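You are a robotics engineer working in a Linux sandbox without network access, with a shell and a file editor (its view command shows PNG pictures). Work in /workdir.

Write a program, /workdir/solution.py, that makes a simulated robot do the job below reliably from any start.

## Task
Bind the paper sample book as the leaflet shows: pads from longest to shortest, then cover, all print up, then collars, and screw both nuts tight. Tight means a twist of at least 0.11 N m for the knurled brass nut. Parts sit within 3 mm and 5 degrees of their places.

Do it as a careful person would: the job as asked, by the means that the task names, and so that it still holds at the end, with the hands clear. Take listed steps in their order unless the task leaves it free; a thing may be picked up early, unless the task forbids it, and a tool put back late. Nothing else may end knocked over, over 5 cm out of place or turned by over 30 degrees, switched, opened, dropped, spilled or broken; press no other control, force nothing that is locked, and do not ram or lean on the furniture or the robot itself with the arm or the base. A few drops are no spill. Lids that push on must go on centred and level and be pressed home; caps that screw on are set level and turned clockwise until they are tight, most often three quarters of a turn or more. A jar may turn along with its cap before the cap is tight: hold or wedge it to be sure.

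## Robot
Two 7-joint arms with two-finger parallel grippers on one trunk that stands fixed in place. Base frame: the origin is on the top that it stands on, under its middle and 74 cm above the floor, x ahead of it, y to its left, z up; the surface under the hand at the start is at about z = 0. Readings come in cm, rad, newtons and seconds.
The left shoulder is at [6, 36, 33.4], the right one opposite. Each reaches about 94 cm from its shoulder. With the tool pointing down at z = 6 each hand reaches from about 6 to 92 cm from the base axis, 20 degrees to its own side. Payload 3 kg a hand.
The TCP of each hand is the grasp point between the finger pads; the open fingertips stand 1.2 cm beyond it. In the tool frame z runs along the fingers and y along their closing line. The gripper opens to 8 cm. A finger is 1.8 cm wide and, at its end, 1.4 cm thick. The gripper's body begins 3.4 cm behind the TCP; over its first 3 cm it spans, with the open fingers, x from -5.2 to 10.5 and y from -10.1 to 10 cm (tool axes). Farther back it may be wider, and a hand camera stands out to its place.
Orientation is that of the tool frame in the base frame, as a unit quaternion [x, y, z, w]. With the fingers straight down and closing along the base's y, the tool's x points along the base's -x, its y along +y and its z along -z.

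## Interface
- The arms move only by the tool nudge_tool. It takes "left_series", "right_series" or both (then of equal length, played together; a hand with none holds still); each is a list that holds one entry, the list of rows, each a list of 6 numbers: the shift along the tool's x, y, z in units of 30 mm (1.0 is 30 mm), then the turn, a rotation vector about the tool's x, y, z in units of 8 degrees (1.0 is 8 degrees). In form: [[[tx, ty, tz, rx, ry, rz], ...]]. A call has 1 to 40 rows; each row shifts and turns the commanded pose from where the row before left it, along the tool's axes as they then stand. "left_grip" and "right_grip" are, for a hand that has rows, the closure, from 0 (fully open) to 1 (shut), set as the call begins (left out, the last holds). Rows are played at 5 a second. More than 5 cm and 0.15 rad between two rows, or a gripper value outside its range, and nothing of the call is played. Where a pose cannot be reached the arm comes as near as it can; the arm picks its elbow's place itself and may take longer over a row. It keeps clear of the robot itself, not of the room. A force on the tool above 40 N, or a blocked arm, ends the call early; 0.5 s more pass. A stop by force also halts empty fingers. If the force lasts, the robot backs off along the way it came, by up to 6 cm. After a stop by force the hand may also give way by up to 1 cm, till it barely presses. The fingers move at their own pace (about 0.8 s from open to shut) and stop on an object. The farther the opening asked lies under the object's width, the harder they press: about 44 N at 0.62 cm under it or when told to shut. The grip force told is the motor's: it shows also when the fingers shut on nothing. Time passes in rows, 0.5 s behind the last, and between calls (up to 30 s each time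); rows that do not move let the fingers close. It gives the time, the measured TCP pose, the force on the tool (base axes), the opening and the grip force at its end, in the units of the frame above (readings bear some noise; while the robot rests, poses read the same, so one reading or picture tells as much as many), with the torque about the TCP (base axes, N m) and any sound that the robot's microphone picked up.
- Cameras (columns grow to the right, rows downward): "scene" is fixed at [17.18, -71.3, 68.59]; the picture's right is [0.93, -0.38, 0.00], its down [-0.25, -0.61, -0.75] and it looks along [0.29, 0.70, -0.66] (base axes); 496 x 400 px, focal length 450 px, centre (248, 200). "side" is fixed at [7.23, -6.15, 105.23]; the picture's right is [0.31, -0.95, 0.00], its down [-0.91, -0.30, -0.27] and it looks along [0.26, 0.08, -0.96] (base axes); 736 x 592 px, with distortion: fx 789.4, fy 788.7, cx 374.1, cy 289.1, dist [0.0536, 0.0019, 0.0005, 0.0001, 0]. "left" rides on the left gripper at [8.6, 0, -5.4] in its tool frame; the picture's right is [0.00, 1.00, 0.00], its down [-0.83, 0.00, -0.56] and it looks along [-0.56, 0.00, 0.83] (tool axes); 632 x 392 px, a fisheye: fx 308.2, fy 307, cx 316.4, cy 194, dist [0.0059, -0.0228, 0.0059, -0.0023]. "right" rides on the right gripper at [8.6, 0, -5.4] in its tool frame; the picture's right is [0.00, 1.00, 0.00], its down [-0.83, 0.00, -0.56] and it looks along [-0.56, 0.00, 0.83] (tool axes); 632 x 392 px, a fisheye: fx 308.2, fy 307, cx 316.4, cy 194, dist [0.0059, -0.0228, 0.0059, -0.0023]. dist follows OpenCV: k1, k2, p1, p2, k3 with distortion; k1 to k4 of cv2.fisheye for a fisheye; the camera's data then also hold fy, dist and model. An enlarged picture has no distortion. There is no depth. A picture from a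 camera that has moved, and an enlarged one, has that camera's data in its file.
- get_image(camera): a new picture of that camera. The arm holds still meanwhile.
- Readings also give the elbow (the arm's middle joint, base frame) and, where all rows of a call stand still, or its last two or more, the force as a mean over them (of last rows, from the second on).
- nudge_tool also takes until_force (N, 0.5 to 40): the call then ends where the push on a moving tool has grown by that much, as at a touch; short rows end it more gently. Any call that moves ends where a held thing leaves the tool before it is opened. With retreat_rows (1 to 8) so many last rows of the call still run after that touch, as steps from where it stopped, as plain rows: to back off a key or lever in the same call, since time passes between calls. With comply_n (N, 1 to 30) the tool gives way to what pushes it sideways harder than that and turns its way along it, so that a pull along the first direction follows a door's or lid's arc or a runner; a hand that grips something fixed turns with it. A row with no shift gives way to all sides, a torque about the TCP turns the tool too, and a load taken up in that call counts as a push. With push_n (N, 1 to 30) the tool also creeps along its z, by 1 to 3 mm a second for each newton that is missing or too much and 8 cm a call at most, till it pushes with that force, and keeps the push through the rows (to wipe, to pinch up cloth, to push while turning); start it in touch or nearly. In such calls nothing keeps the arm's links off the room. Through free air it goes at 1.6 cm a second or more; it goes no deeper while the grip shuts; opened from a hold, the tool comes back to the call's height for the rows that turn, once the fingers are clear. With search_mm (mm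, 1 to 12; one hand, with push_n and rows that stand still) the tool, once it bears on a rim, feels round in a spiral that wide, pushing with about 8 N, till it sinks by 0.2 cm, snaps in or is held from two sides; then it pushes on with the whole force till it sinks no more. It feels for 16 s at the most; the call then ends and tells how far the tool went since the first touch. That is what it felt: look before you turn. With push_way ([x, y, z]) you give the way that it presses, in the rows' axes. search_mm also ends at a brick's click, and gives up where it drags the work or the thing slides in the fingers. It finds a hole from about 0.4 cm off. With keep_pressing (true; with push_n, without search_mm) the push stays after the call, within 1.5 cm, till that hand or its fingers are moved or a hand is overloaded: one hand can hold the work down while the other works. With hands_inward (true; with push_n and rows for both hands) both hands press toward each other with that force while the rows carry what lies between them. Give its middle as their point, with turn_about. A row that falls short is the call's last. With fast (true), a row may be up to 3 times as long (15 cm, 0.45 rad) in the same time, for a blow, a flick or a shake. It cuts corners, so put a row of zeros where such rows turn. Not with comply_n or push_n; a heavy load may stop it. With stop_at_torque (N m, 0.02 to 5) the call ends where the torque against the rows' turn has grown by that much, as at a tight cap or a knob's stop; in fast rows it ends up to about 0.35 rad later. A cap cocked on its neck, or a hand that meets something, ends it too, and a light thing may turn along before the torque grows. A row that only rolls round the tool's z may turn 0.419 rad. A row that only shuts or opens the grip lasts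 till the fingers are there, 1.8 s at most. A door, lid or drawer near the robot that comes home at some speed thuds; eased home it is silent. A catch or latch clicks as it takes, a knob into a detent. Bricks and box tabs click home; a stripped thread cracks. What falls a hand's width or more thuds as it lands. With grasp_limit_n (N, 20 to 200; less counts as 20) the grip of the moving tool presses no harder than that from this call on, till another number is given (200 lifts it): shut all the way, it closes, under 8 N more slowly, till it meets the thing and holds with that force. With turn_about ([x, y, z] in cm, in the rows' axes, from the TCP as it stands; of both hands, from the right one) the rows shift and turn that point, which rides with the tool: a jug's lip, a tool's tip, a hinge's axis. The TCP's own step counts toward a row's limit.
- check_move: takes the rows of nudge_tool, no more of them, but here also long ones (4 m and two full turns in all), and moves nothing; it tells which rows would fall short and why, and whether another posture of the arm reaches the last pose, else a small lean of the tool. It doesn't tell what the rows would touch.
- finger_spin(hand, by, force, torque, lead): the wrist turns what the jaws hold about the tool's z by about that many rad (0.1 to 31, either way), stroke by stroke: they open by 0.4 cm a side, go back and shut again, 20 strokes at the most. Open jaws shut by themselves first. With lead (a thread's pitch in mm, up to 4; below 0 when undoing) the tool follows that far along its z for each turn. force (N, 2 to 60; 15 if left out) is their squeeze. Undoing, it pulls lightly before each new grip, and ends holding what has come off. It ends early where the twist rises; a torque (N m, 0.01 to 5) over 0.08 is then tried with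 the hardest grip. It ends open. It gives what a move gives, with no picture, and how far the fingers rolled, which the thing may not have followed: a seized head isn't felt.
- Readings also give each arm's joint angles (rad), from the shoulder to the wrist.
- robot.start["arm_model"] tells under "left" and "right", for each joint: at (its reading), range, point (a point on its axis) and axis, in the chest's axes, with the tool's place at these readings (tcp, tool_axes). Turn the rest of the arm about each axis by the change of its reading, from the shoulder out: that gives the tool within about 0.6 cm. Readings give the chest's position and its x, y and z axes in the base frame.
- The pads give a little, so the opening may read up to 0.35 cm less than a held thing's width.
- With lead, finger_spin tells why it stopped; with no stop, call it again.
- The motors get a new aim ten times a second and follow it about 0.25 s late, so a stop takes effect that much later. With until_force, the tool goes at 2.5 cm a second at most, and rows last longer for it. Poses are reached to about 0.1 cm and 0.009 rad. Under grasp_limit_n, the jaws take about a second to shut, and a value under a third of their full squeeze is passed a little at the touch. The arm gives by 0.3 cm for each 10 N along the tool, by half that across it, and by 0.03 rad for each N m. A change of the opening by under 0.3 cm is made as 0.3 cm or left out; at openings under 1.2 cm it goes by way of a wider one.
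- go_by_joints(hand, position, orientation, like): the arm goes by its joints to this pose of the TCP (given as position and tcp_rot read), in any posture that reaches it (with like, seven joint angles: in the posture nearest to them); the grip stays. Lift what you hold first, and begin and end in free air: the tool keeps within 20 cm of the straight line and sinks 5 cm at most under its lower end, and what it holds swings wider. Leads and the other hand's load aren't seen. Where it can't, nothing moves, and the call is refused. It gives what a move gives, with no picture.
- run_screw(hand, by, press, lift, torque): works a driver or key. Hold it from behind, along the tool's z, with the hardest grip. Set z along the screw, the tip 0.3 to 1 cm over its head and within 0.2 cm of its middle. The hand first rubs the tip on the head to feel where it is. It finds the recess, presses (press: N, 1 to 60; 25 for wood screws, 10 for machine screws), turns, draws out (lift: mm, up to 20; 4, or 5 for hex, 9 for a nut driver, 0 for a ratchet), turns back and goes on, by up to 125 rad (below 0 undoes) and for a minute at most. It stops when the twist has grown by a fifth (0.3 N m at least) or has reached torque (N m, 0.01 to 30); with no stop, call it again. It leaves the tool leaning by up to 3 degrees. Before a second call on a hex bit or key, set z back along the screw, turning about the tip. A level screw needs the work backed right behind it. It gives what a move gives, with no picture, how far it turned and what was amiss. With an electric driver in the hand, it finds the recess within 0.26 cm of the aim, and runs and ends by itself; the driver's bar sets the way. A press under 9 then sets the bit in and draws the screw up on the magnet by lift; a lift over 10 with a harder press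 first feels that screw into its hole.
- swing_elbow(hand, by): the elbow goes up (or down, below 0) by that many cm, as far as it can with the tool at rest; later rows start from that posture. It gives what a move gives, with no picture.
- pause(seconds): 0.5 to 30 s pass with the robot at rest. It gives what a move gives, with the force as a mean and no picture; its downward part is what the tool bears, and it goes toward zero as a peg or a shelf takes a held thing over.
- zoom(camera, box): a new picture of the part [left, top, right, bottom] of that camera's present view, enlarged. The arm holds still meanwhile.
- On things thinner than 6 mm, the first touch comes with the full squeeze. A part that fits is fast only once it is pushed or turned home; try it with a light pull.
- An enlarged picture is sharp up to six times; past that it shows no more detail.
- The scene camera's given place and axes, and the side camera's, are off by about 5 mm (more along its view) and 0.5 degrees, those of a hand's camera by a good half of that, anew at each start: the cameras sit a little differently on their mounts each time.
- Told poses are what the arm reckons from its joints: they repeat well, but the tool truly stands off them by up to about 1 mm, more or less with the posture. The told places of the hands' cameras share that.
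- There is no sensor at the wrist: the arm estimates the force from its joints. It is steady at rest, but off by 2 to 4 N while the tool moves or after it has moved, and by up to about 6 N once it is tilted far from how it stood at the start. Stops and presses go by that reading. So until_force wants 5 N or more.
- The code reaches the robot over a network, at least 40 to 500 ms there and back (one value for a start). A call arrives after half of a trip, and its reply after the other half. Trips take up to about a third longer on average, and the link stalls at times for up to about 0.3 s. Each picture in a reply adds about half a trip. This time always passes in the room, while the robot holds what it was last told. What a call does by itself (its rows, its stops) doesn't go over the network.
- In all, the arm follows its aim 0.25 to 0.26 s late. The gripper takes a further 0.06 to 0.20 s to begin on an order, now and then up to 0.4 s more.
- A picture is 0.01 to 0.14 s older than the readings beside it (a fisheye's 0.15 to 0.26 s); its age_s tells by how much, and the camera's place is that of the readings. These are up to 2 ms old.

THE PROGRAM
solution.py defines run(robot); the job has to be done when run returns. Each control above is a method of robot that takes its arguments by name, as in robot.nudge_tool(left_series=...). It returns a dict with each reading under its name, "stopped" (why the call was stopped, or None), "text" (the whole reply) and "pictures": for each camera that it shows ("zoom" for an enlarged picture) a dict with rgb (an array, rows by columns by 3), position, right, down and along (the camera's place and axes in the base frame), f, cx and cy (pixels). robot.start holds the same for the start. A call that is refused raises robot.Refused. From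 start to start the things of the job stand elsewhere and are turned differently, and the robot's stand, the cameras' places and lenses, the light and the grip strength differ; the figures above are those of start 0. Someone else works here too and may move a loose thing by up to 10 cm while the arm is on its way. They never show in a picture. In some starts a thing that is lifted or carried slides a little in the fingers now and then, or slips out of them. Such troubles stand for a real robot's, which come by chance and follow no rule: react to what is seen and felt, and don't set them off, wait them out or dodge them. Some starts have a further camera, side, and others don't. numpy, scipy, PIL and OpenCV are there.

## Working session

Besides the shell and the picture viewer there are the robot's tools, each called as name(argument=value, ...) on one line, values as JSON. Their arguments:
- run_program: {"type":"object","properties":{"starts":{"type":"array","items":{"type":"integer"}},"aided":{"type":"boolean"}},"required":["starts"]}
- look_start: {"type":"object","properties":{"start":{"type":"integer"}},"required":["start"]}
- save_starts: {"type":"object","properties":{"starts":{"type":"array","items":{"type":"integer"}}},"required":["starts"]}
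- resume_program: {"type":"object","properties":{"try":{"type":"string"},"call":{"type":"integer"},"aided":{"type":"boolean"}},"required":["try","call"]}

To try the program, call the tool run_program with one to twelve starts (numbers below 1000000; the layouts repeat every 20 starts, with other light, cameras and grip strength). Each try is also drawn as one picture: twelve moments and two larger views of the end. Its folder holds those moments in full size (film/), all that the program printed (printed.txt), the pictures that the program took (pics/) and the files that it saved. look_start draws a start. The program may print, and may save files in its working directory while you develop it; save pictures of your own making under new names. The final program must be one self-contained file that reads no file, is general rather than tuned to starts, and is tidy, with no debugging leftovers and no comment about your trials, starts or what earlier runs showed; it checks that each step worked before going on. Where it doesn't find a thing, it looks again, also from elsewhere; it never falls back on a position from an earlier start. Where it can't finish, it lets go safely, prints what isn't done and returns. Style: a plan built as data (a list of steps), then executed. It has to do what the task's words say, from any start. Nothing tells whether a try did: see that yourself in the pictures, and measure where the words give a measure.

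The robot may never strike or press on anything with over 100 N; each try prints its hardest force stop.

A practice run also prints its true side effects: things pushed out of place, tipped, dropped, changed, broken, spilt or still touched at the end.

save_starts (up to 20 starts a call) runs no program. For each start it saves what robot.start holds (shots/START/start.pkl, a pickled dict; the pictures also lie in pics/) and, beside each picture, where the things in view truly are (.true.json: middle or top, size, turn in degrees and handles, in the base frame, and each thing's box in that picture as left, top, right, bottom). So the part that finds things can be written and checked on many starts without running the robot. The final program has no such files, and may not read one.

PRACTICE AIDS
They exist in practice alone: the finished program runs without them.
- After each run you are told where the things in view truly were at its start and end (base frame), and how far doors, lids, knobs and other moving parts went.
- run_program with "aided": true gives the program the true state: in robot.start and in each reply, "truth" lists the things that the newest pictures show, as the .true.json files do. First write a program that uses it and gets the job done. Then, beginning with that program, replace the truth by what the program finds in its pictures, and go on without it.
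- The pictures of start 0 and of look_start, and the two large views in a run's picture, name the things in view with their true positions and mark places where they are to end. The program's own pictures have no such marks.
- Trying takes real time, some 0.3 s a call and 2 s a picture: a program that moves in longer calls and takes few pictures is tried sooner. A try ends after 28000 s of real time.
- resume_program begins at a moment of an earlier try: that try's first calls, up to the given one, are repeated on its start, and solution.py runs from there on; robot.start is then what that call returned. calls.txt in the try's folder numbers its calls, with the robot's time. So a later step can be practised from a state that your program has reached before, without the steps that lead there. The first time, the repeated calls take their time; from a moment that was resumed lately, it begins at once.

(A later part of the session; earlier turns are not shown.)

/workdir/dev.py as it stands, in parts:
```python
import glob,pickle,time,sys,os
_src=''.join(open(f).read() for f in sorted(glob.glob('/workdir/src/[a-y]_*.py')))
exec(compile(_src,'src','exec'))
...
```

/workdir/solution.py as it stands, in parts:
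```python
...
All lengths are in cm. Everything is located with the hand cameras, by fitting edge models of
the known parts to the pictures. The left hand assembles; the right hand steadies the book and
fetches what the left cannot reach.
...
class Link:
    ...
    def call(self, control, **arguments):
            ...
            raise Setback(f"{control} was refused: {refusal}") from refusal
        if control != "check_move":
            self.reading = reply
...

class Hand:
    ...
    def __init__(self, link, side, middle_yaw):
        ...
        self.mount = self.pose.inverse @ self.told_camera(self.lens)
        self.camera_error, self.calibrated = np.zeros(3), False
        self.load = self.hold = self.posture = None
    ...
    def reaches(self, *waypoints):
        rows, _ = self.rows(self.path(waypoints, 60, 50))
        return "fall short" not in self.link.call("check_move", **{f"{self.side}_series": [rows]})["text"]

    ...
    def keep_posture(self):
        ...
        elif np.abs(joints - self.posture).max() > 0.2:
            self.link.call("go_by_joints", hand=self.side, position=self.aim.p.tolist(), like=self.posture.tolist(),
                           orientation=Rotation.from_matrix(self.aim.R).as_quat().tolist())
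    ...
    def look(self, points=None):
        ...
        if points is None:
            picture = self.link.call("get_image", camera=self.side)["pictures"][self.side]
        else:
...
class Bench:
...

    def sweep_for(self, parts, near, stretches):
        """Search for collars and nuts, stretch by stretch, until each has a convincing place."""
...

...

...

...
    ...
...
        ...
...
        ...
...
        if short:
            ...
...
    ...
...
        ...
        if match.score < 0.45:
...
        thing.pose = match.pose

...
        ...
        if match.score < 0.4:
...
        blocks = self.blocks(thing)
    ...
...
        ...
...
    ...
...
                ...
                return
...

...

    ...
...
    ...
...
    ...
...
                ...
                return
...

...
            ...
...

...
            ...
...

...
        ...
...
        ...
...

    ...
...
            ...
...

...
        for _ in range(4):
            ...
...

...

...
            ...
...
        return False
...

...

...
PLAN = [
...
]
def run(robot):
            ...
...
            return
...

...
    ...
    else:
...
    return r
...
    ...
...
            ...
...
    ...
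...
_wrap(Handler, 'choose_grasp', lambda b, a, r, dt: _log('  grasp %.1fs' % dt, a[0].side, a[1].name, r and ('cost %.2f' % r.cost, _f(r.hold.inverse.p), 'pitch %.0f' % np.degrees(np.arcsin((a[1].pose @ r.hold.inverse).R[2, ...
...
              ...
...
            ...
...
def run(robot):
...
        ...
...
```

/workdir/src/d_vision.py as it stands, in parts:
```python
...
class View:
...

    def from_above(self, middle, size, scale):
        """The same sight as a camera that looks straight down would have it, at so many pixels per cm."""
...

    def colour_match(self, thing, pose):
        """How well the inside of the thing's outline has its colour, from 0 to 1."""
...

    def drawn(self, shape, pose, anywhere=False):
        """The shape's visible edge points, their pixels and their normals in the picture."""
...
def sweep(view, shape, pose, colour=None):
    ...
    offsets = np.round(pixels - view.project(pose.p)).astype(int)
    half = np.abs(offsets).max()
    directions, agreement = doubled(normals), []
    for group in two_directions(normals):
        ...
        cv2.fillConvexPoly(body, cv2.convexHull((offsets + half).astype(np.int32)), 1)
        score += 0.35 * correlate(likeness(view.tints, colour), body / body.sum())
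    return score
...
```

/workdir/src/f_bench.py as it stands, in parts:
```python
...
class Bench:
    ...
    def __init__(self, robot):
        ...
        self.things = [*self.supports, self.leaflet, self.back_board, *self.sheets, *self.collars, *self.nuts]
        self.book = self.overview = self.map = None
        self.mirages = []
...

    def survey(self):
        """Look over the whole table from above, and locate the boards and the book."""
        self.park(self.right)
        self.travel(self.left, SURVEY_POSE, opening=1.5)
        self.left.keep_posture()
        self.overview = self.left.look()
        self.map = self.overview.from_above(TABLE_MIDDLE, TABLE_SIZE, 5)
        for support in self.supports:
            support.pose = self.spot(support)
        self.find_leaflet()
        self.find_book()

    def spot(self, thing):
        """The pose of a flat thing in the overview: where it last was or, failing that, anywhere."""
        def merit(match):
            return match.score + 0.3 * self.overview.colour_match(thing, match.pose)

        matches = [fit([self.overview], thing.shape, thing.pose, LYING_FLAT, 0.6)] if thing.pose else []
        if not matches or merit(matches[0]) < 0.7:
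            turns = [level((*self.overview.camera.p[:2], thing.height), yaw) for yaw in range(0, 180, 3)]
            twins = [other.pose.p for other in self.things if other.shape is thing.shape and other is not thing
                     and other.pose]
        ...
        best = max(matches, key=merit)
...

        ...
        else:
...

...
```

```bash
cd /workdir && cat > src/g_job.py <<'E'
# ---------------------------------------------------------------------------------- handling

Grasp = namedtuple("Grasp", "cost hold opening")
Grasp.__doc__ = "A way to take a thing: `hold` is its pose in the tool, `opening` that of the fingers on the way in."

GRIP_FORCE = 32
PITCHES = (0, 10, 20, 30, 40, 50, -10, -25)


def sheet_grasps(thing, offsets, facings):
    """Across the sheet at these offsets from its middle, the camera toward its holes (180) or away (0)."""
    depths = ((min(0.35, 1.5 * thing.half[2]), 0), (0.1, 0.6), (-0.12, 1.2))
    for offset, facing, pitch, (depth, shallowness), opening in itertools.product(
            offsets, facings, PITCHES, depths, (7.0, 6.3)):
        R = pointing_down(facing, pitch)
        ahead = turn(Z, facing) @ -X
        p = offset * X - 0.9 * np.sin(np.radians(pitch)) * ahead + (finger_drop(pitch) - depth - thing.half[2]) * Z
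        cost = abs(offset - 0.4) / 3 + abs(pitch - 4) / 40 + shallowness + (7 - opening) / 2
        yield Grasp(cost, Pose(p, R).inverse, opening)


def upright_grasps(part):
    """From straight above, so that the grooves in the fingers centre the collar or nut."""
    heights = (0.18, 0.35) if part.shape is COLLAR else (0.4, 0.65, 0.95)
    for yaw, height, play in itertools.product(range(-190, 41, 10), heights, (1.0, 0.55)):
        tool = Pose(part.pose.p + (FINGER_REACH + height - part.half[2]) * Z, pointing_down(yaw))
        cost = abs(yaw) / 200 + 2 * (height - heights[0]) + (1 - play)
        yield Grasp(cost, tool.inverse @ level(part.pose.p, 0), 2 * part.half[0] + play)


def righting_grasps(part):
    """Across a tipped collar or nut, pitched so that pitching back stands it up."""
    tipped = heading(part.pose.R[:, 2])
    for yaw, pitch, height, play in itertools.product((tipped, tipped + 180), PITCHES, (0.15, 0.3), (1.0, 0.55)):
        R = pointing_down(yaw, pitch)
        below = min(part.depth(part.pose.R) - height, 0.65)
        lowest_corner = R @ (-np.sign(pitch) * FINGER_HALF_WIDTH, 0, FINGER_REACH)
        contact = lowest_corner * (0.4, 0.4, 1) + R @ (0, 0, 0.6) * (0.6, 0.6, 0) + below * Z
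        hold = Pose(part.pose.p - contact, R).inverse @ part.pose
        lean = part.lean(pointing_down(0, righting_pitch(part, hold)) @ hold.R)
        yield Grasp(lean / 10 + abs(pitch) / 60 + height + (1 - play), hold, 2 * part.half[0] + play)


def righting_pitch(part, hold):
    return min(range(-25, 51, 5), key=lambda pitch: part.lean(pointing_down(0, pitch) @ hold.R))


class Handler(Bench):
    """Picking things up and putting them down."""

    def choose_grasp(self, hand, thing, grasps, destinations):
        """The best grasp with room for the hand, from which it can also get to one of the destinations."""
        def reachable(tool):
            key = tuple(np.round(np.r_[tool.p[:2] / 1.5, rotvec(tool.R) * 8]))
            if key not in known:
                known[key] = self.can_reach(hand, tool)
            return known[key]

        def cost(option):
            grasp, _, tightness = option
            repeats = sum(np.abs(grasp.hold.R - tried.R).max() < 0.1 for tried in thing.tried_grasps)
            return grasp.cost + tightness + 0.3 * repeats

        known = {}
        options = [(grasp, *room) for grasp in grasps for room in ((0.45, 0), (0.2, 0.5), (0.05, 1.5))]
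        for grasp, padding, _ in sorted(options, key=cost):
            tool = thing.pose @ grasp.hold.inverse
            if self.has_room(tool, grasp.opening, thing, padding) and reachable(tool):
                if any(reachable(goal) for goal in itertools.islice(destinations(thing, grasp.hold), 4)):
                    return grasp
        return None

    def pick_up(self, hand, thing, grasp):
        self.travel(hand, (thing.pose @ grasp.hold.inverse).shifted(APPROACH * Z), opening=grasp.opening)
        self.last_look(hand, thing)
        tool = thing.pose @ grasp.hold.inverse
        if not self.has_room(tool.shifted(0.1 * Z), grasp.opening, thing, padding=0):
            raise Setback(f"there is no room for the fingers at the {thing.name}")
        thing.tried_grasps.append(grasp.hold)
        hand.settle(tool.shifted(1.6 * Z))
        short = hand.feel(hand.aim.shifted(-1.6 * Z))
        if short > 0.35:
            raise Setback(f"the fingers landed on something beside the {thing.name}")
        if short:
            hand.move(hand.aim.shifted(0.12 * Z))
        hand.close(GRIP_FORCE)
        if not -0.4 < hand.opening - 2 * thing.half[1] < 0.15:
            hand.open(grasp.opening)
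            raise Setback(f"the fingers did not close on the {thing.name}")
        hand.load, hand.hold = thing, grasp.hold
        threaded = np.linalg.norm((self.book.inverse @ thing.pose @ thing.mouth - thing.seat @ thing.mouth)[:2]) < 0.5
        lift = TIP_HEIGHT + 1 - (thing.pose @ thing.mouth)[2] if threaded else 0
        hand.move(hand.aim.shifted(max(lift, APPROACH) * Z), step=0.8)

    def last_look(self, hand, thing):
        """Just above the thing, make sure that it is still there and take its exact place."""
        if thing.is_round:
            view = hand.look(thing.pose.p + box_corners((1.5, 1.5, 1)))
            match = identify([view], thing.shape, [thing.pose], (0.5, 0.5) + (FIXED,) * 4, play=0.8, good=0.65)
        else:
            view = hand.look()
            match = self.refine(thing, [view], [thing.pose], play=1.2)
            for board in (*self.pad_boards, self.cover_board):
                if np.linalg.norm(board.pose.p - thing.pose.p) < board.half[0]:
                    board.pose = fit([view], board.shape, board.pose, (0.1, 0.1) + (FIXED,) * 3 + (0.3,), 0.4).pose
        if match.score < 0.45:
            raise Setback(f"the {thing.name} is no longer where it was")
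        thing.pose = match.pose

    def check_load(self, hand):
        """Measure how the load sits in the fingers; it may have slid or pivoted."""
        thing, tool = hand.load, hand.pose
        held = tool @ hand.hold
        if thing.is_round:
            view = hand.look(held.p + box_corners((1, 1, 1)))
        else:
            front = thing.grid[(hand.hold @ thing.grid)[:, 0] > -1.5]
            view = hand.look(held @ front)
        pivot = tool @ (0, 0, 0.8)
        poses = [held.turned(turn(tool.R[:, 1], angle), pivot) for angle in (0, -4, 4, -9, 9, -15, 15, -24, 24)]
        freedom = (0.4, 0.1, 0.4, FIXED, 6, FIXED) if thing.is_round else (0.5, 0.1, 0.4, 1, 6, 1)
        match = identify([view], thing.shape, poses, freedom, play=1.2, good=0.65, axes=tool.R)
        if match.score < 0.4:
            raise Setback(f"the {thing.name} sits askew in the fingers")
        hand.hold = tool.inverse @ match.pose

    def resting_places(self, thing, hold):
        """Tool poses at which a thing, held like this, can be left lying tidily; the nearest first."""
        blocks = self.blocks(thing)
        if thing.is_round:
            pitch = righting_pitch(thing, hold)
            spots = [self.cover_board.pose.p + (x, y, 0) for x in range(-8, 5, 2) for y in range(-26, 27, 2)]
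            for spot in sorted(spots, key=lambda spot: np.linalg.norm(spot - thing.pose.p)):
                ground = surface_heights(blocks, spot + 2 * thing.grid)
                for yaw in (0, -180, -90) if np.ptp(ground) < 0.05 else ():
                    R = pointing_down(yaw, pitch)
                    height = max(finger_drop(pitch), thing.depth(R @ hold.R) - (R @ hold.p)[2]) + ground.max() + 0.12
                    tool = Pose(spot - R @ hold.p, R).at_height(height)
                    if self.has_room(tool, 3.0, thing, padding=1.0):
                        yield tool
            return
        slots = [level(board.pose @ (x, 0, 0), wrap(board.pose.yaw + 90 - self.book.yaw, 0) / 2 * 0 + self.book.yaw)
                 for board in self.pad_boards for x in MIDDLE_SLOTS]
        for slot in sorted(slots, key=lambda slot: np.linalg.norm(slot.p - thing.pose.p)):
            tool = slot.at_height(thing.height) @ hold.inverse
            vacant = surface_heights(blocks, slot @ (1.1 * thing.grid)).max() < RAIL_TOP + 0.1
            if vacant and self.has_room(tool.shifted(0.2 * Z), 7.0, thing, padding=0.1):
                yield tool

    def put_down(self, hand):
        thing = hand.load
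        places = itertools.islice(self.resting_places(thing, hand.hold), 8)
        tool = next((tool for tool in places if self.can_reach(hand, tool)), None)
        if tool is None:
            raise Setback(f"there is no place to put the {thing.name} down")
        self.travel(hand, tool.shifted(APPROACH * Z))
        hand.move(tool.shifted(1.2 * Z), step=0.8)
        hand.feel(tool.shifted(0.05 * Z))
        hand.open(2 * thing.half[1] + 1.3)
        left_at = tool @ hand.hold
        thing.pose = Pose(left_at.p) if thing.is_round else left_at
        hand.move(hand.aim.shifted(APPROACH * Z), step=0.8)

    def rearrange(self, thing, grasps):
        """Move a thing that lies awkwardly to where the left hand can take it as it needs to."""
        for hand, other in ((self.left, self.right), (self.right, self.left)):
            self.park(other)
            grasp = self.choose_grasp(hand, thing, grasps, self.resting_places)
            if grasp:
                if not hand.calibrated:
                    self.calibrate(hand)
                self.pick_up(hand, thing, grasp)
                self.check_load(hand)
                self.put_down(hand)
                return
        raise Setback(f"neither hand can get at the {thing.name}")

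    def clear_hands(self):
        """Put down whatever is held, and raise both hands out of the way."""
        for hand in (self.left, self.right):
            if not hand.load and hand.read("gripper_force") > 5:
                hand.open(min(hand.opening + 0.8, FULL_OPENING))
            heights = [z for z in (14, 11, 8) if z > hand.aim.p[2]]
            raised = next((pose for pose in map(hand.aim.at_height, heights) if hand.reaches(pose)), None)
            if raised:
                hand.move(raised, step=0.8)
            if hand.load:
                self.put_down(hand)


# ----------------------------------------------------------------------------------- binding

ENTRY_DEPTH = 0.9
STROKE = 50


class Binder(Handler):
    """The steps of the job. Each begins with a fresh look, so that it can be repeated after a setback."""

    def get_bearings(self):
        for hand in (self.right, self.left):
            if self.book is None and hand.aim.p[2] < 32:
                hand.move(hand.aim.at_height(33))
        self.survey()
        self.calibrate(self.left)
        self.survey()
        for thing in self.sheets:
            thing.pose = self.spot(thing)
        if (self.cover_board.pose.inverse @ self.sheets[-1].pose.p)[0] < 0:
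            self.cover_board.pose = end_for_end(self.cover_board.pose)
        self.sweep_for(self.collars + self.nuts, self.cover_board.pose.p, stretches=4)

    def over_seat(self, thing, hold, height):
        """The tool pose that holds the thing level over its seat, with its mouth at this height over the tips."""
        target = self.book @ thing.seat.at_height(height + thing.half[2])
        if not thing.is_round:
            return target @ hold.inverse
        R = pointing_down(self.book.yaw - 90 + (STROKE if thing.shape is NUT else -STROKE) * 0.8)
        R = aligning(R @ hold.R[:, 2], Z) @ R
        return Pose(target.p - R @ hold.p, R)

    def release_pose(self, thing, hold):
        """As low over the seat as the fingers can go."""
        tool = self.over_seat(thing, hold, (thing.seat @ thing.mouth)[2])
        overhang = (self.book @ thing.seat @ thing.mouth)[2] - (tool @ finger_parts(0)[0])[:, 2].min()
        return tool.shifted(max(overhang + 0.2, 0) * Z)

    def seat_places(self, thing, hold):
        tool = self.release_pose(thing, hold)
        return [tool] if thing.is_round or self.has_room(tool, 7.2, thing) else []

    def load_height(self):
        """How far the mouth of the left hand's load is over the tips."""
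        return (self.book.inverse @ self.left.pose @ self.left.hold @ self.left.load.mouth)[2]

    def sight_posts(self):
        """Hold the load beside the posts, where the camera sees past it, and measure both."""
        hand, thing = self.left, self.left.load
        above = self.over_seat(thing, hand.hold, 0.9 + 0.9 * self.nuts[0].bound)
        ahead = unit(above.R[:, 0] * (1, 1, 0))
        tips = self.book @ box_corners((0.4, 2.2, 0.45)) - 0.45 * Z
        for back, aside in ((2.4, 0), (3.4, 0), (4.5, 0), (5.5, 0), (0, 6.8), (0, -6.8)):
            tool = above.shifted(aside * above.R[:, 1] - back * ahead)
            view = hand.lens_at(tool)
            view.cover(tool @ hand.hold @ thing.corners)
            if view.sees(tips).all() and hand.reaches(self.in_aisle(tool, tool.p[2]), tool):
                self.travel(hand, tool)
                self.check_load(hand)
                self.locate_posts(hand)
                return
        raise Setback(f"the {thing.name} hides the posts")

    def enter(self, depth):
        """Bring the load down over the posts' tips by this much."""
        hand, thing = self.left, self.left.load
        for miss in ((0, 0), (0, 0), (0.12, 0), (-0.12, 0), (0, 0.12), (0, -0.12)):
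            self.sight_posts()
            above = self.over_seat(thing, hand.hold, 0.4).shifted(self.book.R[:, :2] @ miss)
            hand.move(above.at_height(hand.aim.p[2]), step=1.5)
            hand.settle(above, hand.hold @ thing.mouth)
            hand.feel(hand.aim.shifted(-(0.4 + depth) * Z), step=0.08)
            self.check_load(hand)
            if self.load_height() < -0.6 * depth:
                return
            hand.move(hand.aim.shifted((1 + depth) * Z), step=0.4)
        raise Setback(f"the {thing.name} will not go onto the posts")

    def pass_shoulder(self):
        """A hole's rim catches where the thread meets the shank, so ease the load past it with a slight sway."""
        hand, thing = self.left, self.left.load
        for _ in range(4):
            drop = self.load_height() + THREAD_LENGTH + 0.3
            rows = np.arange(1, 33)
            hand.play([hand.aim.shifted(0.13 * np.sin(row * np.pi / 4) * self.book.R[:, 0] - drop * row / 32 * Z)
                       for row in rows])
            self.check_load(hand)
            if self.load_height() < -THREAD_LENGTH - 0.15:
                return
            hand.settle(self.over_seat(thing, hand.hold, -ENTRY_DEPTH), hand.hold @ thing.mouth)
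        raise Setback(f"the {thing.name} sticks on the posts")

    def slide_on(self):
        """Thread the sheet or collar that the left hand holds, let go of it at its seat and see that it lies there."""
        hand, thing = self.left, self.left.load
        self.enter(ENTRY_DEPTH)
        self.pass_shoulder()
        release = self.release_pose(thing, hand.hold)
        if hand.feel(release, step=0.25, force=8) > 0.6:
            raise Setback(f"the {thing.name} does not slide down the posts")
        self.let_go_and_check()

    def let_go_and_check(self):
        hand, thing = self.left, self.left.load
        hand.open(2 * thing.half[1] + (0.8 if thing.is_round else 1.6))
        thing.pose = self.book @ thing.seat
        raised = hand.aim.shifted(APPROACH * Z)
        hand.move(raised, raised, step=0.8)
        view = hand.look(thing.pose.p + box_corners((1.5, 1.5, 1)) if thing.is_round else None)
        freedom = (0.1, 0.1, 0.5, 1, 1, FIXED) if thing.is_round else LOOSE
        match = identify([view], thing.shape, [thing.pose], freedom, play=0.8, good=0.6)
        thing.pose = match.pose
        if match.score < 0.4 or not self.confirm_seated(thing):
            raise Setback(f"the {thing.name} did not settle in its place")

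    def confirm_seated(self, thing):
        off = self.book.inverse @ thing.pose @ thing.mouth - thing.seat @ thing.mouth
        level_enough = (thing.lean(thing.pose.R) < 12 if thing.is_round else
                        thing.pose.tilt < 3 and abs(wrap(thing.pose.yaw - self.book.yaw)) < 5)
        thing.bound = bool(np.hypot(*off[:2]) < 0.5 and abs(off[2]) < 0.25 and level_enough)
        self.set_book(self.book)
        return thing.bound

    def add_sheet(self, index):
        thing = self.sheets[index]
        for _ in range(3):
            self.survey()
            self.find_sheet(thing)
            if self.confirm_seated(thing):
                return
            grasps = sheet_grasps(thing, (0, 0.7, -0.7, 1.4, -1.4), [180])
            grasp = self.choose_grasp(self.left, thing, grasps, self.seat_places)
            if grasp:
                self.pick_up(self.left, thing, grasp)
                self.slide_on()
                return
            reach = thing.half[0] - 1
            self.rearrange(thing, list(sheet_grasps(thing, np.linspace(-reach, reach, int(reach) * 2 + 1), [180, 0])))
        raise Setback(f"the {thing.name} cannot be taken the right way round")

    def fetch(self, part):
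        """Get a collar or nut upright into the left hand. False if it turns out to be in its place already."""
        for _ in range(4):
            self.survey()
            self.find_small_part(part)
            if self.confirm_seated(part):
                return False
            if part.lean(part.pose.R) < 8:
                part.pose = Pose(part.pose.p)
                grasp = self.choose_grasp(self.left, part, upright_grasps(part), self.seat_places)
                if grasp:
                    self.pick_up(self.left, part, grasp)
                    return True
            self.rearrange(part, list(righting_grasps(part)))
        raise Setback(f"the {part.name} cannot be stood upright")

    def add_collar(self, index):
        if self.fetch(self.collars[index]):
            self.slide_on()

    def add_nut(self, index):
        hand = self.left
        if self.fetch(self.nuts[index]):
            self.enter(NUT_SLIP_ON + 0.05)
            self.let_go_and_check()

    def withdraw(self):
        self.clear_hands()
        self.park(self.right)
        self.park(self.left)

    def carry_out(self, step):
        for attempt in range(ATTEMPTS):
            try:
                if attempt:
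                    self.clear_hands()
                step.action(self, *step.arguments)
                return True
            except Setback as setback:
                print(f"{step.title}: {setback}")
        return False


# -------------------------------------------------------------------------------------- plan

Step = namedtuple("Step", "title action arguments")

ATTEMPTS = 6
SHEET_NAMES = [name for name, _, _ in PADS] + ["cover"]
POST_NAMES = ["first", "second"]
PLAN = [
    Step("find the parts", Binder.get_bearings, ()),
    *[Step(f"put on the {name}", Binder.add_sheet, (i,)) for i, name in enumerate(SHEET_NAMES)],
    *[Step(f"put on the {name} collar", Binder.add_collar, (i,)) for i, name in enumerate(POST_NAMES)],
    *[Step(f"put on the {name} nut", Binder.add_nut, (i,)) for i, name in enumerate(POST_NAMES)],
    Step("take the hands away", Binder.withdraw, ()),
]


def run(robot):
    binder = Binder(robot)
    for index, step in enumerate(PLAN):
        if not binder.carry_out(step):
            binder.carry_out(PLAN[-1])
            print("Not done:", "; ".join(step.title for step in PLAN[index:]))
            return
    print("The book is bound and both nuts are tight.")
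E
cat > src/z_debug.py <<'E'


# ======================= development appendix =======================
import os, pickle, sys, time, traceback
_CFG = dict(resume=None, stop=None, pics=True, skip=())
#CFG#
_LOG = open('log.txt', 'w'); _T0 = time.time(); _S = dict(calls=0, pic=0, binder=None)
os.makedirs('dbg', exist_ok=True)
def _f(v, n=2): return '[' + ' '.join(('%.*f' % (n, x)) for x in np.ravel(v)) + ']'
def _log(*a): print(*a, file=_LOG, flush=True)
def _who(skip=2):
    f = sys._getframe(skip); names = []
    while f and len(names) < 3:
        n = f.f_code.co_name
        if not n.startswith(('_', '<')) and n not in ('call', 'play', 'move', 'best_of', 'carry_out', 'run'): names.append(n)
        f = f.f_back
    return '<'.join(names)
_call0 = Link.call
def _call(self, control, **a):
    try: r = _call0(self, control, **a)
    except Setback as e:
        _log('  REFUSED', control, str(e)[:300]); raise
    _S['calls'] += 1
    if control == 'check_move':
        if 'fall short' in r['text']: _log('  chk-no', _who(), r['text'][:130].replace('\n', ' '))
    elif control in ('zoom', 'get_image'):
        if 'truth' in r: _S['truth'] = r['truth']
    else:
        h = a.get('hand') or ('left' if 'left_series' in a else 'right')
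        R = Rotation.from_quat(r[h + '_tcp_rot']).as_matrix()
        _log('  #%d %s %s t%.0f %s y%.0f p%.0f o%.2f/%.0f F%s M%s' % (_S['calls'], h[0], _who(), r['clock'], _f(r[h + '_position']), wrap(heading(R[:, 1]) - 90), np.degrees(np.arcsin(R[2, 0])),
             r[h + '_opening'], r[h + '_gripper_force'], _f(r[h + '_force'], 0), _f(r[h + '_moment'])), ('STOP ' + r['stopped'][:90]) if r['stopped'] else '', r.get('sound') or '',
             r['text'][:r['text'].find('clock')][:300] + r['text'][-200:] if control == 'finger_spin' else '', _f(r[h + '_joint angles']) if 'travel' in _who() or control == 'go_by_joints' else '')
    return r
Link.call = _call
def _draw(view, shape, pose, text):
    im = view.rgb[..., ::-1].copy()
    for u in view.drawn(shape, pose)[1]: cv2.circle(im, (int(u[0] * 16), int(u[1] * 16)), 14, (255, 0, 255), -1, cv2.LINE_AA, 4)
    cv2.putText(im, text, (3, 16), 0, 0.55, (0, 0, 0), 4); cv2.putText(im, text, (3, 16), 0, 0.55, (255, 255, 255), 1)
    return im
def _near(pose):
    T = [t for t in _S.get('truth') or [] if 'leaflet' not in t['name']]
    if not T: return ''
    t = min(T, key=lambda t: np.linalg.norm(pose.p - t['centre']))
    return 'vs %s %s y%.0f T%s' % (t['name'][:12], _f(pose.p - t['centre']), t['yaw'], t['tilt'])
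def _report(tag, views, shape, m, dt, extra=None):
    _S['pic'] += 1
    _log('  fit%03d %s s%.2f %s y%.1f T%.1f %.1fs' % (_S['pic'], tag, m.score, _f(m.pose.p), m.pose.yaw, m.pose.tilt, dt), _near(m.pose) if not isinstance(shape, Group) else '')
    if _CFG['pics']:
        cv2.imwrite('dbg/%03d_%s.jpg' % (_S['pic'], tag.split('<')[0]), np.hstack([_draw(v, shape, m.pose, '%d %s %.2f' % (_S['pic'], tag[:30], m.score)) for v in views]))
        vs = [dict(rgb=cv2.imencode('.jpg', v.rgb, [1, 96])[1], free=cv2.imencode('.png', v.free)[1], p=v.camera.p, R=v.camera.R, focal=v.focal, centre=v.centre, dist=v.dist) for v in views]
        sd = ('slab', shape.half, shape.holes) if isinstance(shape, Slab) else ('nut' if shape is NUT else 'collar',) if isinstance(shape, Turned) else ('group', [(s.z, s.r, s is NUT, o) for s, o in shape.members])
        pickle.dump(dict(views=vs, shape=sd, pose=(m.pose.p, m.pose.R), score=m.score, extra=extra, truth=_S.get('truth')), open('dbg/%03d.pkl' % _S['pic'], 'wb'))
_identify0 = identify
def identify(views, shape, poses, freedom, play, good, axes=np.eye(3)):
    t = time.time(); m = _identify0(views, shape, poses, freedom, play, good, axes)
    _report(_who(), views, shape, m, time.time() - t, dict(poses=[(p.p, p.R) for p in poses], freedom=freedom, play=play, good=good, axes=axes)); return m
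def _wrap(cls, name, after):
    f0 = getattr(cls, name)
    def _w(self, *a, **k):
        t = time.time(); r = f0(self, *a, **k); after(self, a, r, time.time() - t); return r
    setattr(cls, name, _w)
def _after_survey(b, a, r, dt):
    _S['pic'] += 1; im = b.overview.rgb[..., ::-1].copy(); im = cv2.resize(im, None, fx=2, fy=2)
    for t in b.things:
        if t.pose:
            for u in b.overview.drawn(t.shape, t.pose)[1] * 2 + 0.5: cv2.circle(im, (int(u[0] * 16), int(u[1] * 16)), 12, (255, 0, 255), -1, cv2.LINE_AA, 4)
    cv2.imwrite('dbg/%03d_survey.jpg' % _S['pic'], im)
    _log('  survey%03d %.1fs' % (_S['pic'], dt), ' '.join('%s%s%.0f' % (t.name[0], _f(t.pose.p[:2], 1), t.pose.yaw) for t in b.supports + [b.leaflet]), 'book', _f(b.book.p), '%.1f' % b.book.yaw)
_wrap(Bench, 'survey', _after_survey)
_wrap(Bench, 'calibrate', lambda b, a, r, dt: _log('  calibrated', a[0].side, _f(a[0].camera_error), _f(b.book.p)))
_wrap(Bench, 'refine', lambda b, a, r, dt: _log('  refined', a[0].name, '%.2f' % r.score, _f(r.pose.p), 'y%.1f T%.1f' % (r.pose.yaw, r.pose.tilt)))
_wrap(Bench, 'sweep_for', lambda b, a, r, dt: _log('  swept %.0fs' % dt, [(p.name, _f(p.pose.p), round(p.pose.tilt)) if p.pose else None for p in a[0]]))
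_share0 = share_out
def share_out(parts, sightings, taken):
    r = _share0(parts, sightings, taken); _log('  share', [(p.name, round(m.score, 2), _f(m.pose.p, 1)) for p, m in r.items()]); return r
_wrap(Handler, 'choose_grasp', lambda b, a, r, dt: _log('  grasp %.1fs' % dt, a[0].side, a[1].name, r and ('cost %.2f' % r.cost, _f(r.hold.inverse.p), 'pitch %.0f' % np.degrees(np.arcsin((a[1].pose @ r.hold.inverse).R[2, 0])), r.opening)))
_wrap(Handler, 'check_load', lambda b, a, r, dt: _log('  hold', _f(a[0].hold.p), 'mouth', _f(b.book.inverse @ a[0].pose @ a[0].hold @ a[0].load.mouth)))
def _plain(o):
    if isinstance(o, Pose): return ('P', o.p, o.R)
    return o
def _unplain(o): return Pose(o[1], o[2]) if isinstance(o, tuple) and o and isinstance(o[0], str) and o[0] == 'P' else o
def _save(b, i):
    st = dict(index=i, calls=_S['calls'], book=_plain(b.book), things=[(_plain(t.pose), _plain(t.seat), t.bound) for t in b.things],
              hands=[{k: _plain(getattr(h, k)) for k in ('aim', 'lens', 'mount', 'camera_error', 'calibrated', 'posture')} for h in (b.left, b.right)])
    pickle.dump(st, open('state%02d.pkl' % i, 'wb'))
_carry0 = Binder.carry_out
class _Stop(Exception): pass
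def _carry(self, step):
    i = PLAN.index(step)
    if _S.get('state'):
        st = _S['state']
        if i < st['index']: return True
        _S['state'] = None; _S['calls'] = st['calls']; self.book = _unplain(st['book'])
        for t, (p, s, bd) in zip(self.things, st['things']): t.pose, t.seat, t.bound = _unplain(p), _unplain(s), bd
        for h, d in zip((self.left, self.right), st['hands']):
            for k, v in d.items(): setattr(h, k, _unplain(v))
        if '_experiment' in globals(): _experiment(self); raise _Stop
    if i in _CFG['skip']: return True
    if _CFG['stop'] is not None and i >= _CFG['stop']: raise _Stop
    _save(self, i); _log('== STEP %d %s calls %d clock %.0f real %.0f' % (i, step.title, _S['calls'], self.left.link.reading['clock'], time.time() - _T0))
    return _carry0(self, step)
Binder.carry_out = _carry
_sb0 = Setback.__init__
def _sb(self, *a): _sb0(self, *a); _log('!! SETBACK', *a)
Setback.__init__ = _sb
_run0 = run
def run(robot):
    if _CFG['resume']:
        _S['state'] = pickle.load(open('/workdir/runs/' + _CFG['resume'], 'rb'))
        robot.start['pictures'] = {s: h['lens'] for s, h in zip(('left', 'right'), _S['state']['hands'])}
    try: _run0(robot)
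    except _Stop: pass
    except Exception:
        _log(traceback.format_exc()); raise
    _log('== END real %.0f' % (time.time() - _T0))
E
cat > build.py <<'E'
"""build.py [final] [key=value ...] [exp=file]"""
import glob,sys
src=''.join(open(f).read() for f in sorted(glob.glob('/workdir/src/[a-y]_*.py')))
if 'final' not in sys.argv:
    kv=dict(a.split('=',1) for a in sys.argv[1:] if '=' in a); exp=kv.pop('exp',None)
    cfg=''.join('_CFG[%r] = %s\n'%(k,repr(v) if k=='resume' else v) for k,v in kv.items())
    src+=open('/workdir/src/z_debug.py').read().replace('#CFG#',cfg)
    if exp: src+=open(exp).read()
compile(src,'solution.py','exec'); open('/workdir/solution.py','w').write(src); print(len(src.splitlines()),'lines')
E
python3 build.py stop=3
cat > t8.py <<'E'
from dev import *
mounts=pickle.load(open('mounts.pkl','rb'))
class R: pass
ims=[]
for s in (22,23,30,32,34,37,38,39):
    r=R(); r.start=pickle.load(open(f'shots/{s-20}/start.pkl','rb')); b=Binder(r)
    c=load(f'runs/005_start{s}/p001*'); b.overview=mkview(c,Pose(mounts[s]))
    for part in finger_parts(8): b.overview.cover(SURVEY_POSE@part)
    b.map=b.overview.from_above(TABLE_MIDDLE,TABLE_SIZE,5); t0=time.time()
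    for t in b.supports+b.sheets+[b.back_board]: t.pose=b.spot(t)
    b.find_leaflet(); L=b.leaflet.pose
    print(s,round(time.time()-t0),L@(0,-14.85,0),round(L.yaw,1),[(t.pose.p[:2].round(1).tolist(),round(t.pose.yaw)) for t in b.supports])
    ims.append(draw(b.overview,[(t.shape,t.pose) for t in b.things if t.pose]))
mont(ims[:4],'v/m.png',2,800)
E
python3 t8.py
```

```text
1550 lines
22 35 [53.181  2.577  0.   ] -90.4 [([29.5, 2.2], 90), ([37.6, -26.2], 0), ([37.3, 31.2], 0), ([44.7, 2.3], 87)]
23 36 [52.909  2.369 -0.   ] -89.6 [([29.3, 2.1], 90), ([36.2, 30.6], 0), ([36.3, -26.3], 0), ([33.2, 23.3], 0)]
30 35 [53.286  2.544  0.   ] -90.2 [([29.4, 2.2], 90), ([36.5, -26.2], 0), ([37.3, 31.2], 0), ([33.4, 23.5], 0)]
32 38 [53.326  2.31   0.   ] -89.6 [([29.5, 2.0], 90), ([36.4, 30.5], 0), ([36.7, -26.4], 0), ([33.4, 23.3], 0)]
34 38 [53.488 -6.999 -0.   ] -90.0 [([29.6, 2.1], 90), ([36.8, 30.6], 0), ([36.6, -26.5], 0), ([33.8, 23.3], 0)]
37 38 [53.033  2.48   0.   ] -90.1 [([29.4, 2.2], 90), ([36.6, -26.2], 0), ([36.5, 31.2], 0), ([33.6, -19.0], 0)]
38 38 [52.993 -2.134 -0.   ] -89.5 [([29.3, -2.8], 90), ([36.1, 26.3], 0), ([36.6, -30.6], 1), ([33.1, 19.0], 0)]
39 37 [53.43  -4.438  0.   ] -90.2 [([29.5, -2.8], 90), ([36.6, 24.0], 0), ([37.8, -33.0], 0), ([43.9, -2.7], 90)]
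```

```bash
cd /workdir && python3 - <<'E'
p='src/f_bench.py'; s=open(p).read()
s=s.replace('''        self.map = self.overview.from_above(TABLE_MIDDLE, TABLE_SIZE, 5)
        for support in self.supports:
            support.pose = self.spot(support)
''','''        for support in self.supports:
            support.pose = self.spot(support, [other for other in self.supports if other is not support])
''')
s=s.replace('''    def spot(self, thing):
        """The pose of a flat thing in the overview: where it last was or, failing that, anywhere."""''','''    def chart(self, blanked=()):
        """The overview as a plan of the table."""
        chart = self.overview.from_above(TABLE_MIDDLE, TABLE_SIZE, 4)
        for thing in blanked:
            if thing.pose:
                chart.cover(thing.pose @ thing.corners)
        return chart

    def spot(self, thing, not_on=()):
        """The pose of a flat thing in the overview: where it last was or, failing that, anywhere."""''')
a=s.index('            twins = '); b=s.index('        best = max(matches, key=merit)')
s=s[:a]+'''            matches += [fit([self.overview], thing.shape, start.pose, LYING_FLAT, 0.6)
                        for start in search(self.chart(not_on), thing.shape, turns, thing.colour, count=3, apart=3)]
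'''+s[b:]
s=s.replace("search(self.map, foot,","search(self.chart(self.supports), foot,")
s=s.replace("self.book = self.overview = self.map = None","self.book = self.overview = None")
open(p,'w').write(s)
p='src/d_vision.py'; s=open(p).read()
s=s.replace("correlate(likeness(view.tints, colour), body / body.sum())","correlate(likeness(view.tints, colour) * view.free, body / body.sum())")
open(p,'w').write(s)
p='t8.py'; s=open(p).read()
s=s.replace("b.map=b.overview.from_above(TABLE_MIDDLE,TABLE_SIZE,5); ","").replace("for t in b.supports+b.sheets+[b.back_board]: t.pose=b.spot(t)","for t in b.supports+b.sheets+[b.back_board]: t.pose=b.spot(t,b.supports if t in b.supports else ())")
open(p,'w').write(s)
E
python3 -m cProfile -s tottime t8.py | head -24 | cut -c1-150; python3 build.py stop=3
```

```text
22 27 [53.181  2.579  0.   ] -90.4 [([29.5, 2.2], 90), ([37.3, 31.2], 0), ([28.4, -26.2], 0), ([44.7, 2.3], 87)]
23 26 [52.91   2.355 -0.   ] -89.6 [([29.3, 2.1], 90), ([36.2, 30.6], 0), ([36.3, -26.3], 0), ([43.6, 5.5], 90)]
30 26 [53.286  2.545  0.   ] -90.2 [([29.4, 2.2], 90), ([37.3, 30.7], 0), ([36.5, -26.2], 0), ([43.8, 2.3], 90)]
32 27 [53.326  2.305  0.   ] -89.6 [([29.5, 2.0], 90), ([36.4, 30.5], 0), ([36.7, -26.4], 0), ([44.0, 2.1], 90)]
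34 27 [53.477 -7.108  0.   ] -90.1 [([29.6, 2.1], 90), ([36.8, 30.6], 0), ([36.6, -26.5], 0), ([44.1, 1.9], 89)]
37 26 [53.034  2.478  0.   ] -90.1 [([29.4, 2.2], 90), ([36.6, -26.2], 0), ([36.4, 30.7], 0), ([43.8, 5.7], 90)]
38 27 [52.992 -2.12  -0.   ] -89.5 [([29.3, -2.8], 90), ([36.1, 26.3], 0), ([36.6, -30.6], 1), ([43.7, -2.7], 90)]
39 26 [53.431 -4.436  0.   ] -90.2 [([29.5, -2.8], 90), ([36.6, 24.0], 0), ([36.8, -33.0], 0), ([43.9, -2.7], 90)]
         6075764 function calls (6059939 primitive calls) in 212.434 seconds

   Ordered by: internal time

   ncalls  tottime  percall  cumtime  percall filename:lineno(function)
    34440  162.698    0.005  162.698    0.005 {filter2D}
   278236   16.403    0.000   16.403    0.000 {method 'reduce' of 'numpy.ufunc' objects}
     7336    4.396    0.001   15.646    0.002 src:435(likeness)
     6888    3.081    0.000  194.298    0.028 src:472(sweep)
     5272    2.993    0.001    2.993    0.001 {method 'argmax' of 'numpy.ndarray' objects}
    55904    2.027    0.000  132.169    0.002 {built-in method builtins.sum}
    63608    1.762    0.000    4.794    0.000 src:316(project)
    11424    1.549    0.000    4.151    0.000 src:133(contains)
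   123984    1.372    0.000    4.250    0.000 _linalg.py:2623(norm)
    11424    1.155    0.000    7.514    0.001 src:110(visible_edges)
   217417    0.894    0.000    0.894    0.000 {built-in method numpy.array}
1554 lines
```

```bash
cd /workdir && python3 - <<'E'
p='src/f_bench.py'; s=open(p).read()
a=s.index('    def survey(self)'); b=s.index('    def posts_in_sight')
s=s[:a]+'''    def survey(self):
        """Look over the whole table from above, and bring the places of the large things up to date."""
        self.park(self.right)
        self.travel(self.left, SURVEY_POSE, opening=1.5)
        self.left.keep_posture()
        self.overview = self.left.look()
        for thing in self.sheets:
            if not thing.bound:
                thing.pose = self.spot(thing)
        for support in self.supports:
            support.pose = self.spot(support, hidden_by=self.sheets + self.supports)
        self.find_leaflet()
        self.find_book()

    def spot(self, thing, hidden_by=()):
        """The pose of a flat thing in the overview: where it last was or, failing that, anywhere."""
        def merit(match):
            return match.score + 0.4 * view.colour_contrast(thing, match.pose)

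        view = self.overview.without(other.pose @ other.corners for other in hidden_by
                                     if other.pose and other is not thing)
        matches = [fit([view], thing.shape, thing.pose, LYING_FLAT, 0.6)] if thing.pose else []
        if not matches or merit(matches[0]) < 0.7:
            chart = view.from_above(TABLE_MIDDLE, TABLE_SIZE, 4)
            turns = [level((*view.camera.p[:2], thing.height), yaw) for yaw in range(0, 180, 3)]
            matches += [fit([view], thing.shape, start.pose, LYING_FLAT, 0.6)
                        for start in search(chart, thing.shape, turns, thing.colour, count=4, apart=1.5)]
        best = max(matches, key=merit)
        if merit(best) < 0.3:
            raise Setback(f"the {thing.name} is not to be seen")
        if thing.pose and abs(wrap(best.pose.yaw - thing.pose.yaw)) > 90:
            return end_for_end(best.pose)
        return best.pose

    def find_leaflet(self):
        """The leaflet leans back from the far side of the table; its foot gives it away."""
        if self.leaflet.pose is None:
            foot, slope = Slab(42, 3, 0.05), turn(X, LEAFLET_SLOPE)
            far_side = TABLE_MIDDLE + TABLE_SIZE[0] / 3 * X
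            turns = [Pose(far_side, turn(Z, yaw) @ slope).at_height(1.5 * slope[2, 1]) for yaw in range(-110, -69, 2)]
            feet = search(self.overview.from_above(TABLE_MIDDLE, TABLE_SIZE, 4), foot, turns, WHITE, count=6, apart=1.5)
            starts = [match.pose @ Pose((self.leaflet.half[1] - 1.5) * Y) for match in feet]
        else:
            starts = [self.leaflet.pose]
        self.leaflet.pose = best_of(fit([self.overview], self.leaflet.shape, start, LYING_FLAT, 1.0)
                                    for start in starts).pose

    def find_book(self):
        if self.book and self.match_posts(self.left, self.book, play=0.8).score > 0.55:
            return
        top = [layer for layer in (self.back_board, *self.sheets) if layer.bound][-1]
        outline = self.spot(top)
        guesses = [(pose @ top.seat.inverse).at_height(TIP_HEIGHT) for pose in (outline, end_for_end(outline))]
        match = best_of(self.match_posts(self.left, guess, play=2.0) for guess in guesses)
        if match.score < 0.4:
            raise Setback("the posts are not to be seen")
        self.set_book(match.pose)

'''+s[b:]
open(p,'w').write(s)
p='src/d_vision.py'; s=open(p).read()
a=s.index('    def colour_match'); b=s.index('    def drawn')
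s=s[:a]+'''    def colour_contrast(self, thing, pose):
        """How much more a flat thing's colour shows just inside its outline than just outside; 1 at most."""
        t = np.linspace(-1, 1, 15)
        rim = np.array([(a, b, 0) for side in (-1, 1) for s in t for a, b in ((side, s), (s, side))])
        shares = []
        for margin in (-0.6, 1.0):
            spots = pose @ (rim * (thing.half + margin))
            alike = likeness(self.sample(self.tints, self.project(spots)), thing.colour)
            shares.append(np.average(alike, weights=self.sees(spots) + 1e-6))
        return shares[0] - 0.5 * shares[1]

'''+s[b:]
s=s.replace('''    def from_above(self''','''    def without(self, outlines):
        view = View(self.rgb, self.camera, self.focal, self.centre, self.dist)
        view.free = self.free.copy()
        for corners in outlines:
            view.cover(corners)
        return view

    def from_above(self''')
s=s.replace('''    half = np.abs(offsets).max()
''','''    half = np.abs(offsets).max() + 5
''')
s=s.replace('''        score += 0.35 * correlate(likeness(view.tints, colour) * view.free, body / body.sum())
''','''        ring = cv2.dilate(body, np.ones((11, 11))) - body
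        score += 0.35 * correlate(likeness(view.tints, colour) * view.free, body / body.sum() - 0.5 * ring / ring.sum())
''')
open(p,'w').write(s)
p='src/g_job.py'; s=open(p).read()
s=s.replace('''        for thing in self.sheets:
            thing.pose = self.spot(thing)
        if (self.cover''','''        if (self.cover''')
open(p,'w').write(s)
p='t8.py'; s=open(p).read()
s=s.replace("for t in b.supports+b.sheets+[b.back_board]: t.pose=b.spot(t,b.supports if t in b.supports else ())","for t in b.sheets+b.supports+[b.back_board]: t.pose=b.spot(t,b.supports+b.sheets if t in b.supports else ())")
s=s.replace("    ims.append(","    print('   ',[ (t.pose.p[:2].round(1).tolist()) for t in b.sheets+[b.back_board]])\n    ims.append(")
open(p,'w').write(s)
E
python3 t8.py; python3 build.py stop=3
```

```text
22 23 [53.18   2.577  0.   ] -90.4 [([29.5, 2.2], 90), ([36.4, 30.8], 0), ([36.7, -26.2], 0), ([44.8, 2.5], 87)]
    [[32.1, 30.8], [40.8, -26.2], [23.7, -26.2], [49.2, 30.7], [49.3, -26.0], [23.5, 30.8], [40.7, 30.8], [32.2, -26.2], [45.1, 10.9], [29.4, 2.2]]
23 24 [52.909  2.368 -0.   ] -89.6 [([29.3, 2.1], 90), ([36.3, -26.3], 0), ([36.2, 30.5], 0), ([43.6, 2.2], 90)]
    [[31.8, 30.5], [40.5, -26.3], [23.5, -26.4], [48.6, 30.4], [48.8, -26.2], [23.2, 30.6], [40.4, 30.5], [32.0, -26.3], [43.5, 10.5], [29.2, 2.1]]
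30 26 [53.286  2.545  0.   ] -90.2 [([29.4, 2.2], 90), ([36.4, -26.2], 0), ([36.4, 30.7], 0), ([43.8, 2.4], 90)]
    [[32.1, 30.8], [40.7, -26.1], [23.6, -26.2], [49.2, 30.7], [49.1, -26.0], [23.4, 30.8], [40.7, 30.8], [32.2, -26.1], [43.8, 10.6], [29.3, 2.2]]
32 26 [53.326  2.311  0.   ] -89.6 [([29.5, 2.0], 90), ([36.4, 30.5], 0), ([36.7, -26.4], 0), ([44.0, 2.2], 90)]
    [[32.0, 30.4], [41.0, -26.4], [23.8, -25.2], [48.9, 30.4], [49.4, -26.2], [23.4, 30.5], [40.6, 30.5], [32.4, -26.4], [43.8, 10.5], [29.5, 2.0]]
34 26 [53.477 -7.108  0.   ] -90.1 [([29.6, 2.1], 90), ([36.8, 30.6], 0), ([36.6, -26.5], 0), ([44.1, 2.1], 90)]
    [[32.4, 30.6], [40.8, -26.5], [23.6, -26.4], [49.5, 30.4], [49.4, -26.4], [23.9, 30.6], [41.1, 30.6], [32.2, -26.4], [44.1, 10.5], [29.6, 2.1]]
37 26 [53.034  2.475  0.   ] -90.1 [([29.4, 2.2], 90), ([36.4, 30.7], 0), ([36.6, -26.2], 0), ([43.8, 2.3], 90)]
    [[32.0, 30.8], [40.7, -23.7], [23.5, -26.2], [49.0, 30.6], [49.1, -26.0], [23.4, 30.7], [40.6, 30.8], [32.1, -26.2], [43.8, 10.6], [29.4, 2.2]]
38 27 [52.993 -2.136 -0.   ] -89.5 [([29.3, -2.8], 90), ([36.0, 26.3], 0), ([36.6, -30.6], 1), ([43.7, -2.7], 90)]
    [[31.7, 26.3], [40.7, -29.2], [23.8, -30.7], [48.6, 26.3], [49.1, -30.2], [23.1, 26.2], [40.3, 26.4], [32.3, -30.6], [43.6, 5.6], [29.3, -2.8]]
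39 28 [53.43  -4.438  0.   ] -90.2 [([29.5, -2.8], 90), ([36.6, 23.9], 0), ([36.8, -33.0], 0), ([43.9, -2.6], 90)]
    [[32.2, 23.9], [40.8, -31.7], [23.8, -33.0], [49.3, 23.9], [49.4, -32.7], [23.6, 23.9], [40.9, 24.0], [32.4, -32.9], [43.9, 5.7], [29.5, -2.8]]
1563 lines
```

run_program(starts=[0], aided=true)

```text
start 0: the program crashed; ended at 7 s after 7 calls; force stops 0; side effects: none; picture: runs/023_start0/film.png
truly, at the start (base frame, cm): back board with posts middle [29.5, 2.0, 3.9], turned -90.0 degrees; purple paper pad middle [32.2, 30.5, 1.9], turned -90.0 degrees; blue paper pad middle [40.8, -26.5, 1.9], turned -90.0 degrees; green paper pad middle [23.6, -26.5, 1.9], turned -90.0 degrees; yellow paper pad middle [49.4, 30.5, 1.9], turned -90.0 degrees; orange paper pad middle [49.4, -26.5, 1.9], turned -90.0 degrees; red paper pad middle [23.6, 30.5, 1.9], turned -90.0 degrees; pink paper pad middle [40.8, 30.5, 1.9], turned -90.0 degrees; white paper pad middle [32.2, -26.5, 1.9], turned -90.0 degrees; front cover middle [45.5, 11.7, 1.8], turned -86.0 degrees; steel collar middle [46.7, -6.5, 1.2], turned -113.0 degrees; steel collar middle [39.5, -5.0, 0.4], turned 124.0 degrees; knurled brass nut middle [49.3, -2.6, 1.5], turned -127.0 degrees; knurled brass nut middle [49.9, 1.1, 1.5], turned 22.0 degrees; sample book leaflet middle [62.6, 2.0, 13.3], turned -90.0 degrees; left pad board middle [36.5, 30.5, 0.8], turned -90.0 degrees
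truly, at the end (base frame, cm): back board with posts middle [29.5, 2.0, 3.9], turned -90.0 degrees; purple paper pad middle [32.2, 30.5, 1.9], turned -90.0 degrees; blue paper pad middle [40.8, -26.5, 1.9], turned -90.0 degrees; green paper pad middle [23.6, -26.5, 1.9], turned -90.0 degrees; yellow paper pad middle [49.4, 30.5, 1.9], turned -90.0 degrees; orange paper pad middle [49.4, -26.5, 1.9], turned -90.0 degrees; red paper pad middle [23.6, 30.5, 1.9], turned -90.0 degrees; pink paper pad middle [40.8, 30.5, 1.9], turned -90.0 degrees; white paper pad middle [32.2, -26.5, 1.9], turned -90.0 degrees; front cover middle [45.5, 11.7, 1.8], turned -86.0 degrees; steel collar middle [46.7, -6.5, 1.2], turned -113.0 degrees; steel collar middle [39.5, -5.0, 0.4], turned 124.0 degrees; knurled brass nut middle [49.3, -2.6, 1.5], turned -127.0 degrees; knurled brass nut middle [49.9, 1.1, 1.5], turned 22.0 degrees; green work mat middle [29.5, 2.0, 0.2], turned -90.0 degrees; cover board middle [46.1, 3.2, 0.8], turned -86.0 degrees
Traceback (most recent call last):
  File "solution.py", line 1559, in run
    try: _run0(robot)
         ~~~~~^^^^^^^
  File "solution.py", line 1442, in run
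    if not binder.carry_out(step):
           ~~~~~~~~~~~~~~~~^^^^^^
  File "solution.py", line 1549, in _carry
    return _carry0(self, step)
  File "solution.py", line 1416, in carry_out
    step.action(self, *step.arguments)
    ~~~~~~~~~~~^^^^^^^^^^^^^^^^^^^^^^^
  File "solution.py", line 1256, in get_bearings
    self.survey()
    ~~~~~~~~~~~^^
  File "solution.py", line 1508, in _w
    t = time.time(); r = f0(self, *a, **k); after(self, a, r, time.time() - t); return r
                         ~~^^^^^^^^^^^^^^^
  File "solution.py", line 864, in survey
    self.overview = self.left.look()
                    ~~~~~~~~~~~~~~^^
  File "solution.py", line 731, in look
    return self.masked(view, self.pose)
                             ^^^^^^^^^
  File "solution.py", line 614, in pose
    return Pose(self.read("position"), Rotation.from_quat(self.read("tcp_rot")).as_matrix())
                ~~~~~~~~~^^^^^^^^^^^^
  File "solution.py", line 610, in read
    return self.link.reading[f"{self.side}_{name}"]
           ~~~~~~~~~~~~~~~~~^^^^^^^^^^^^^^^^^^^^^^^
KeyError: 'left_position'
```

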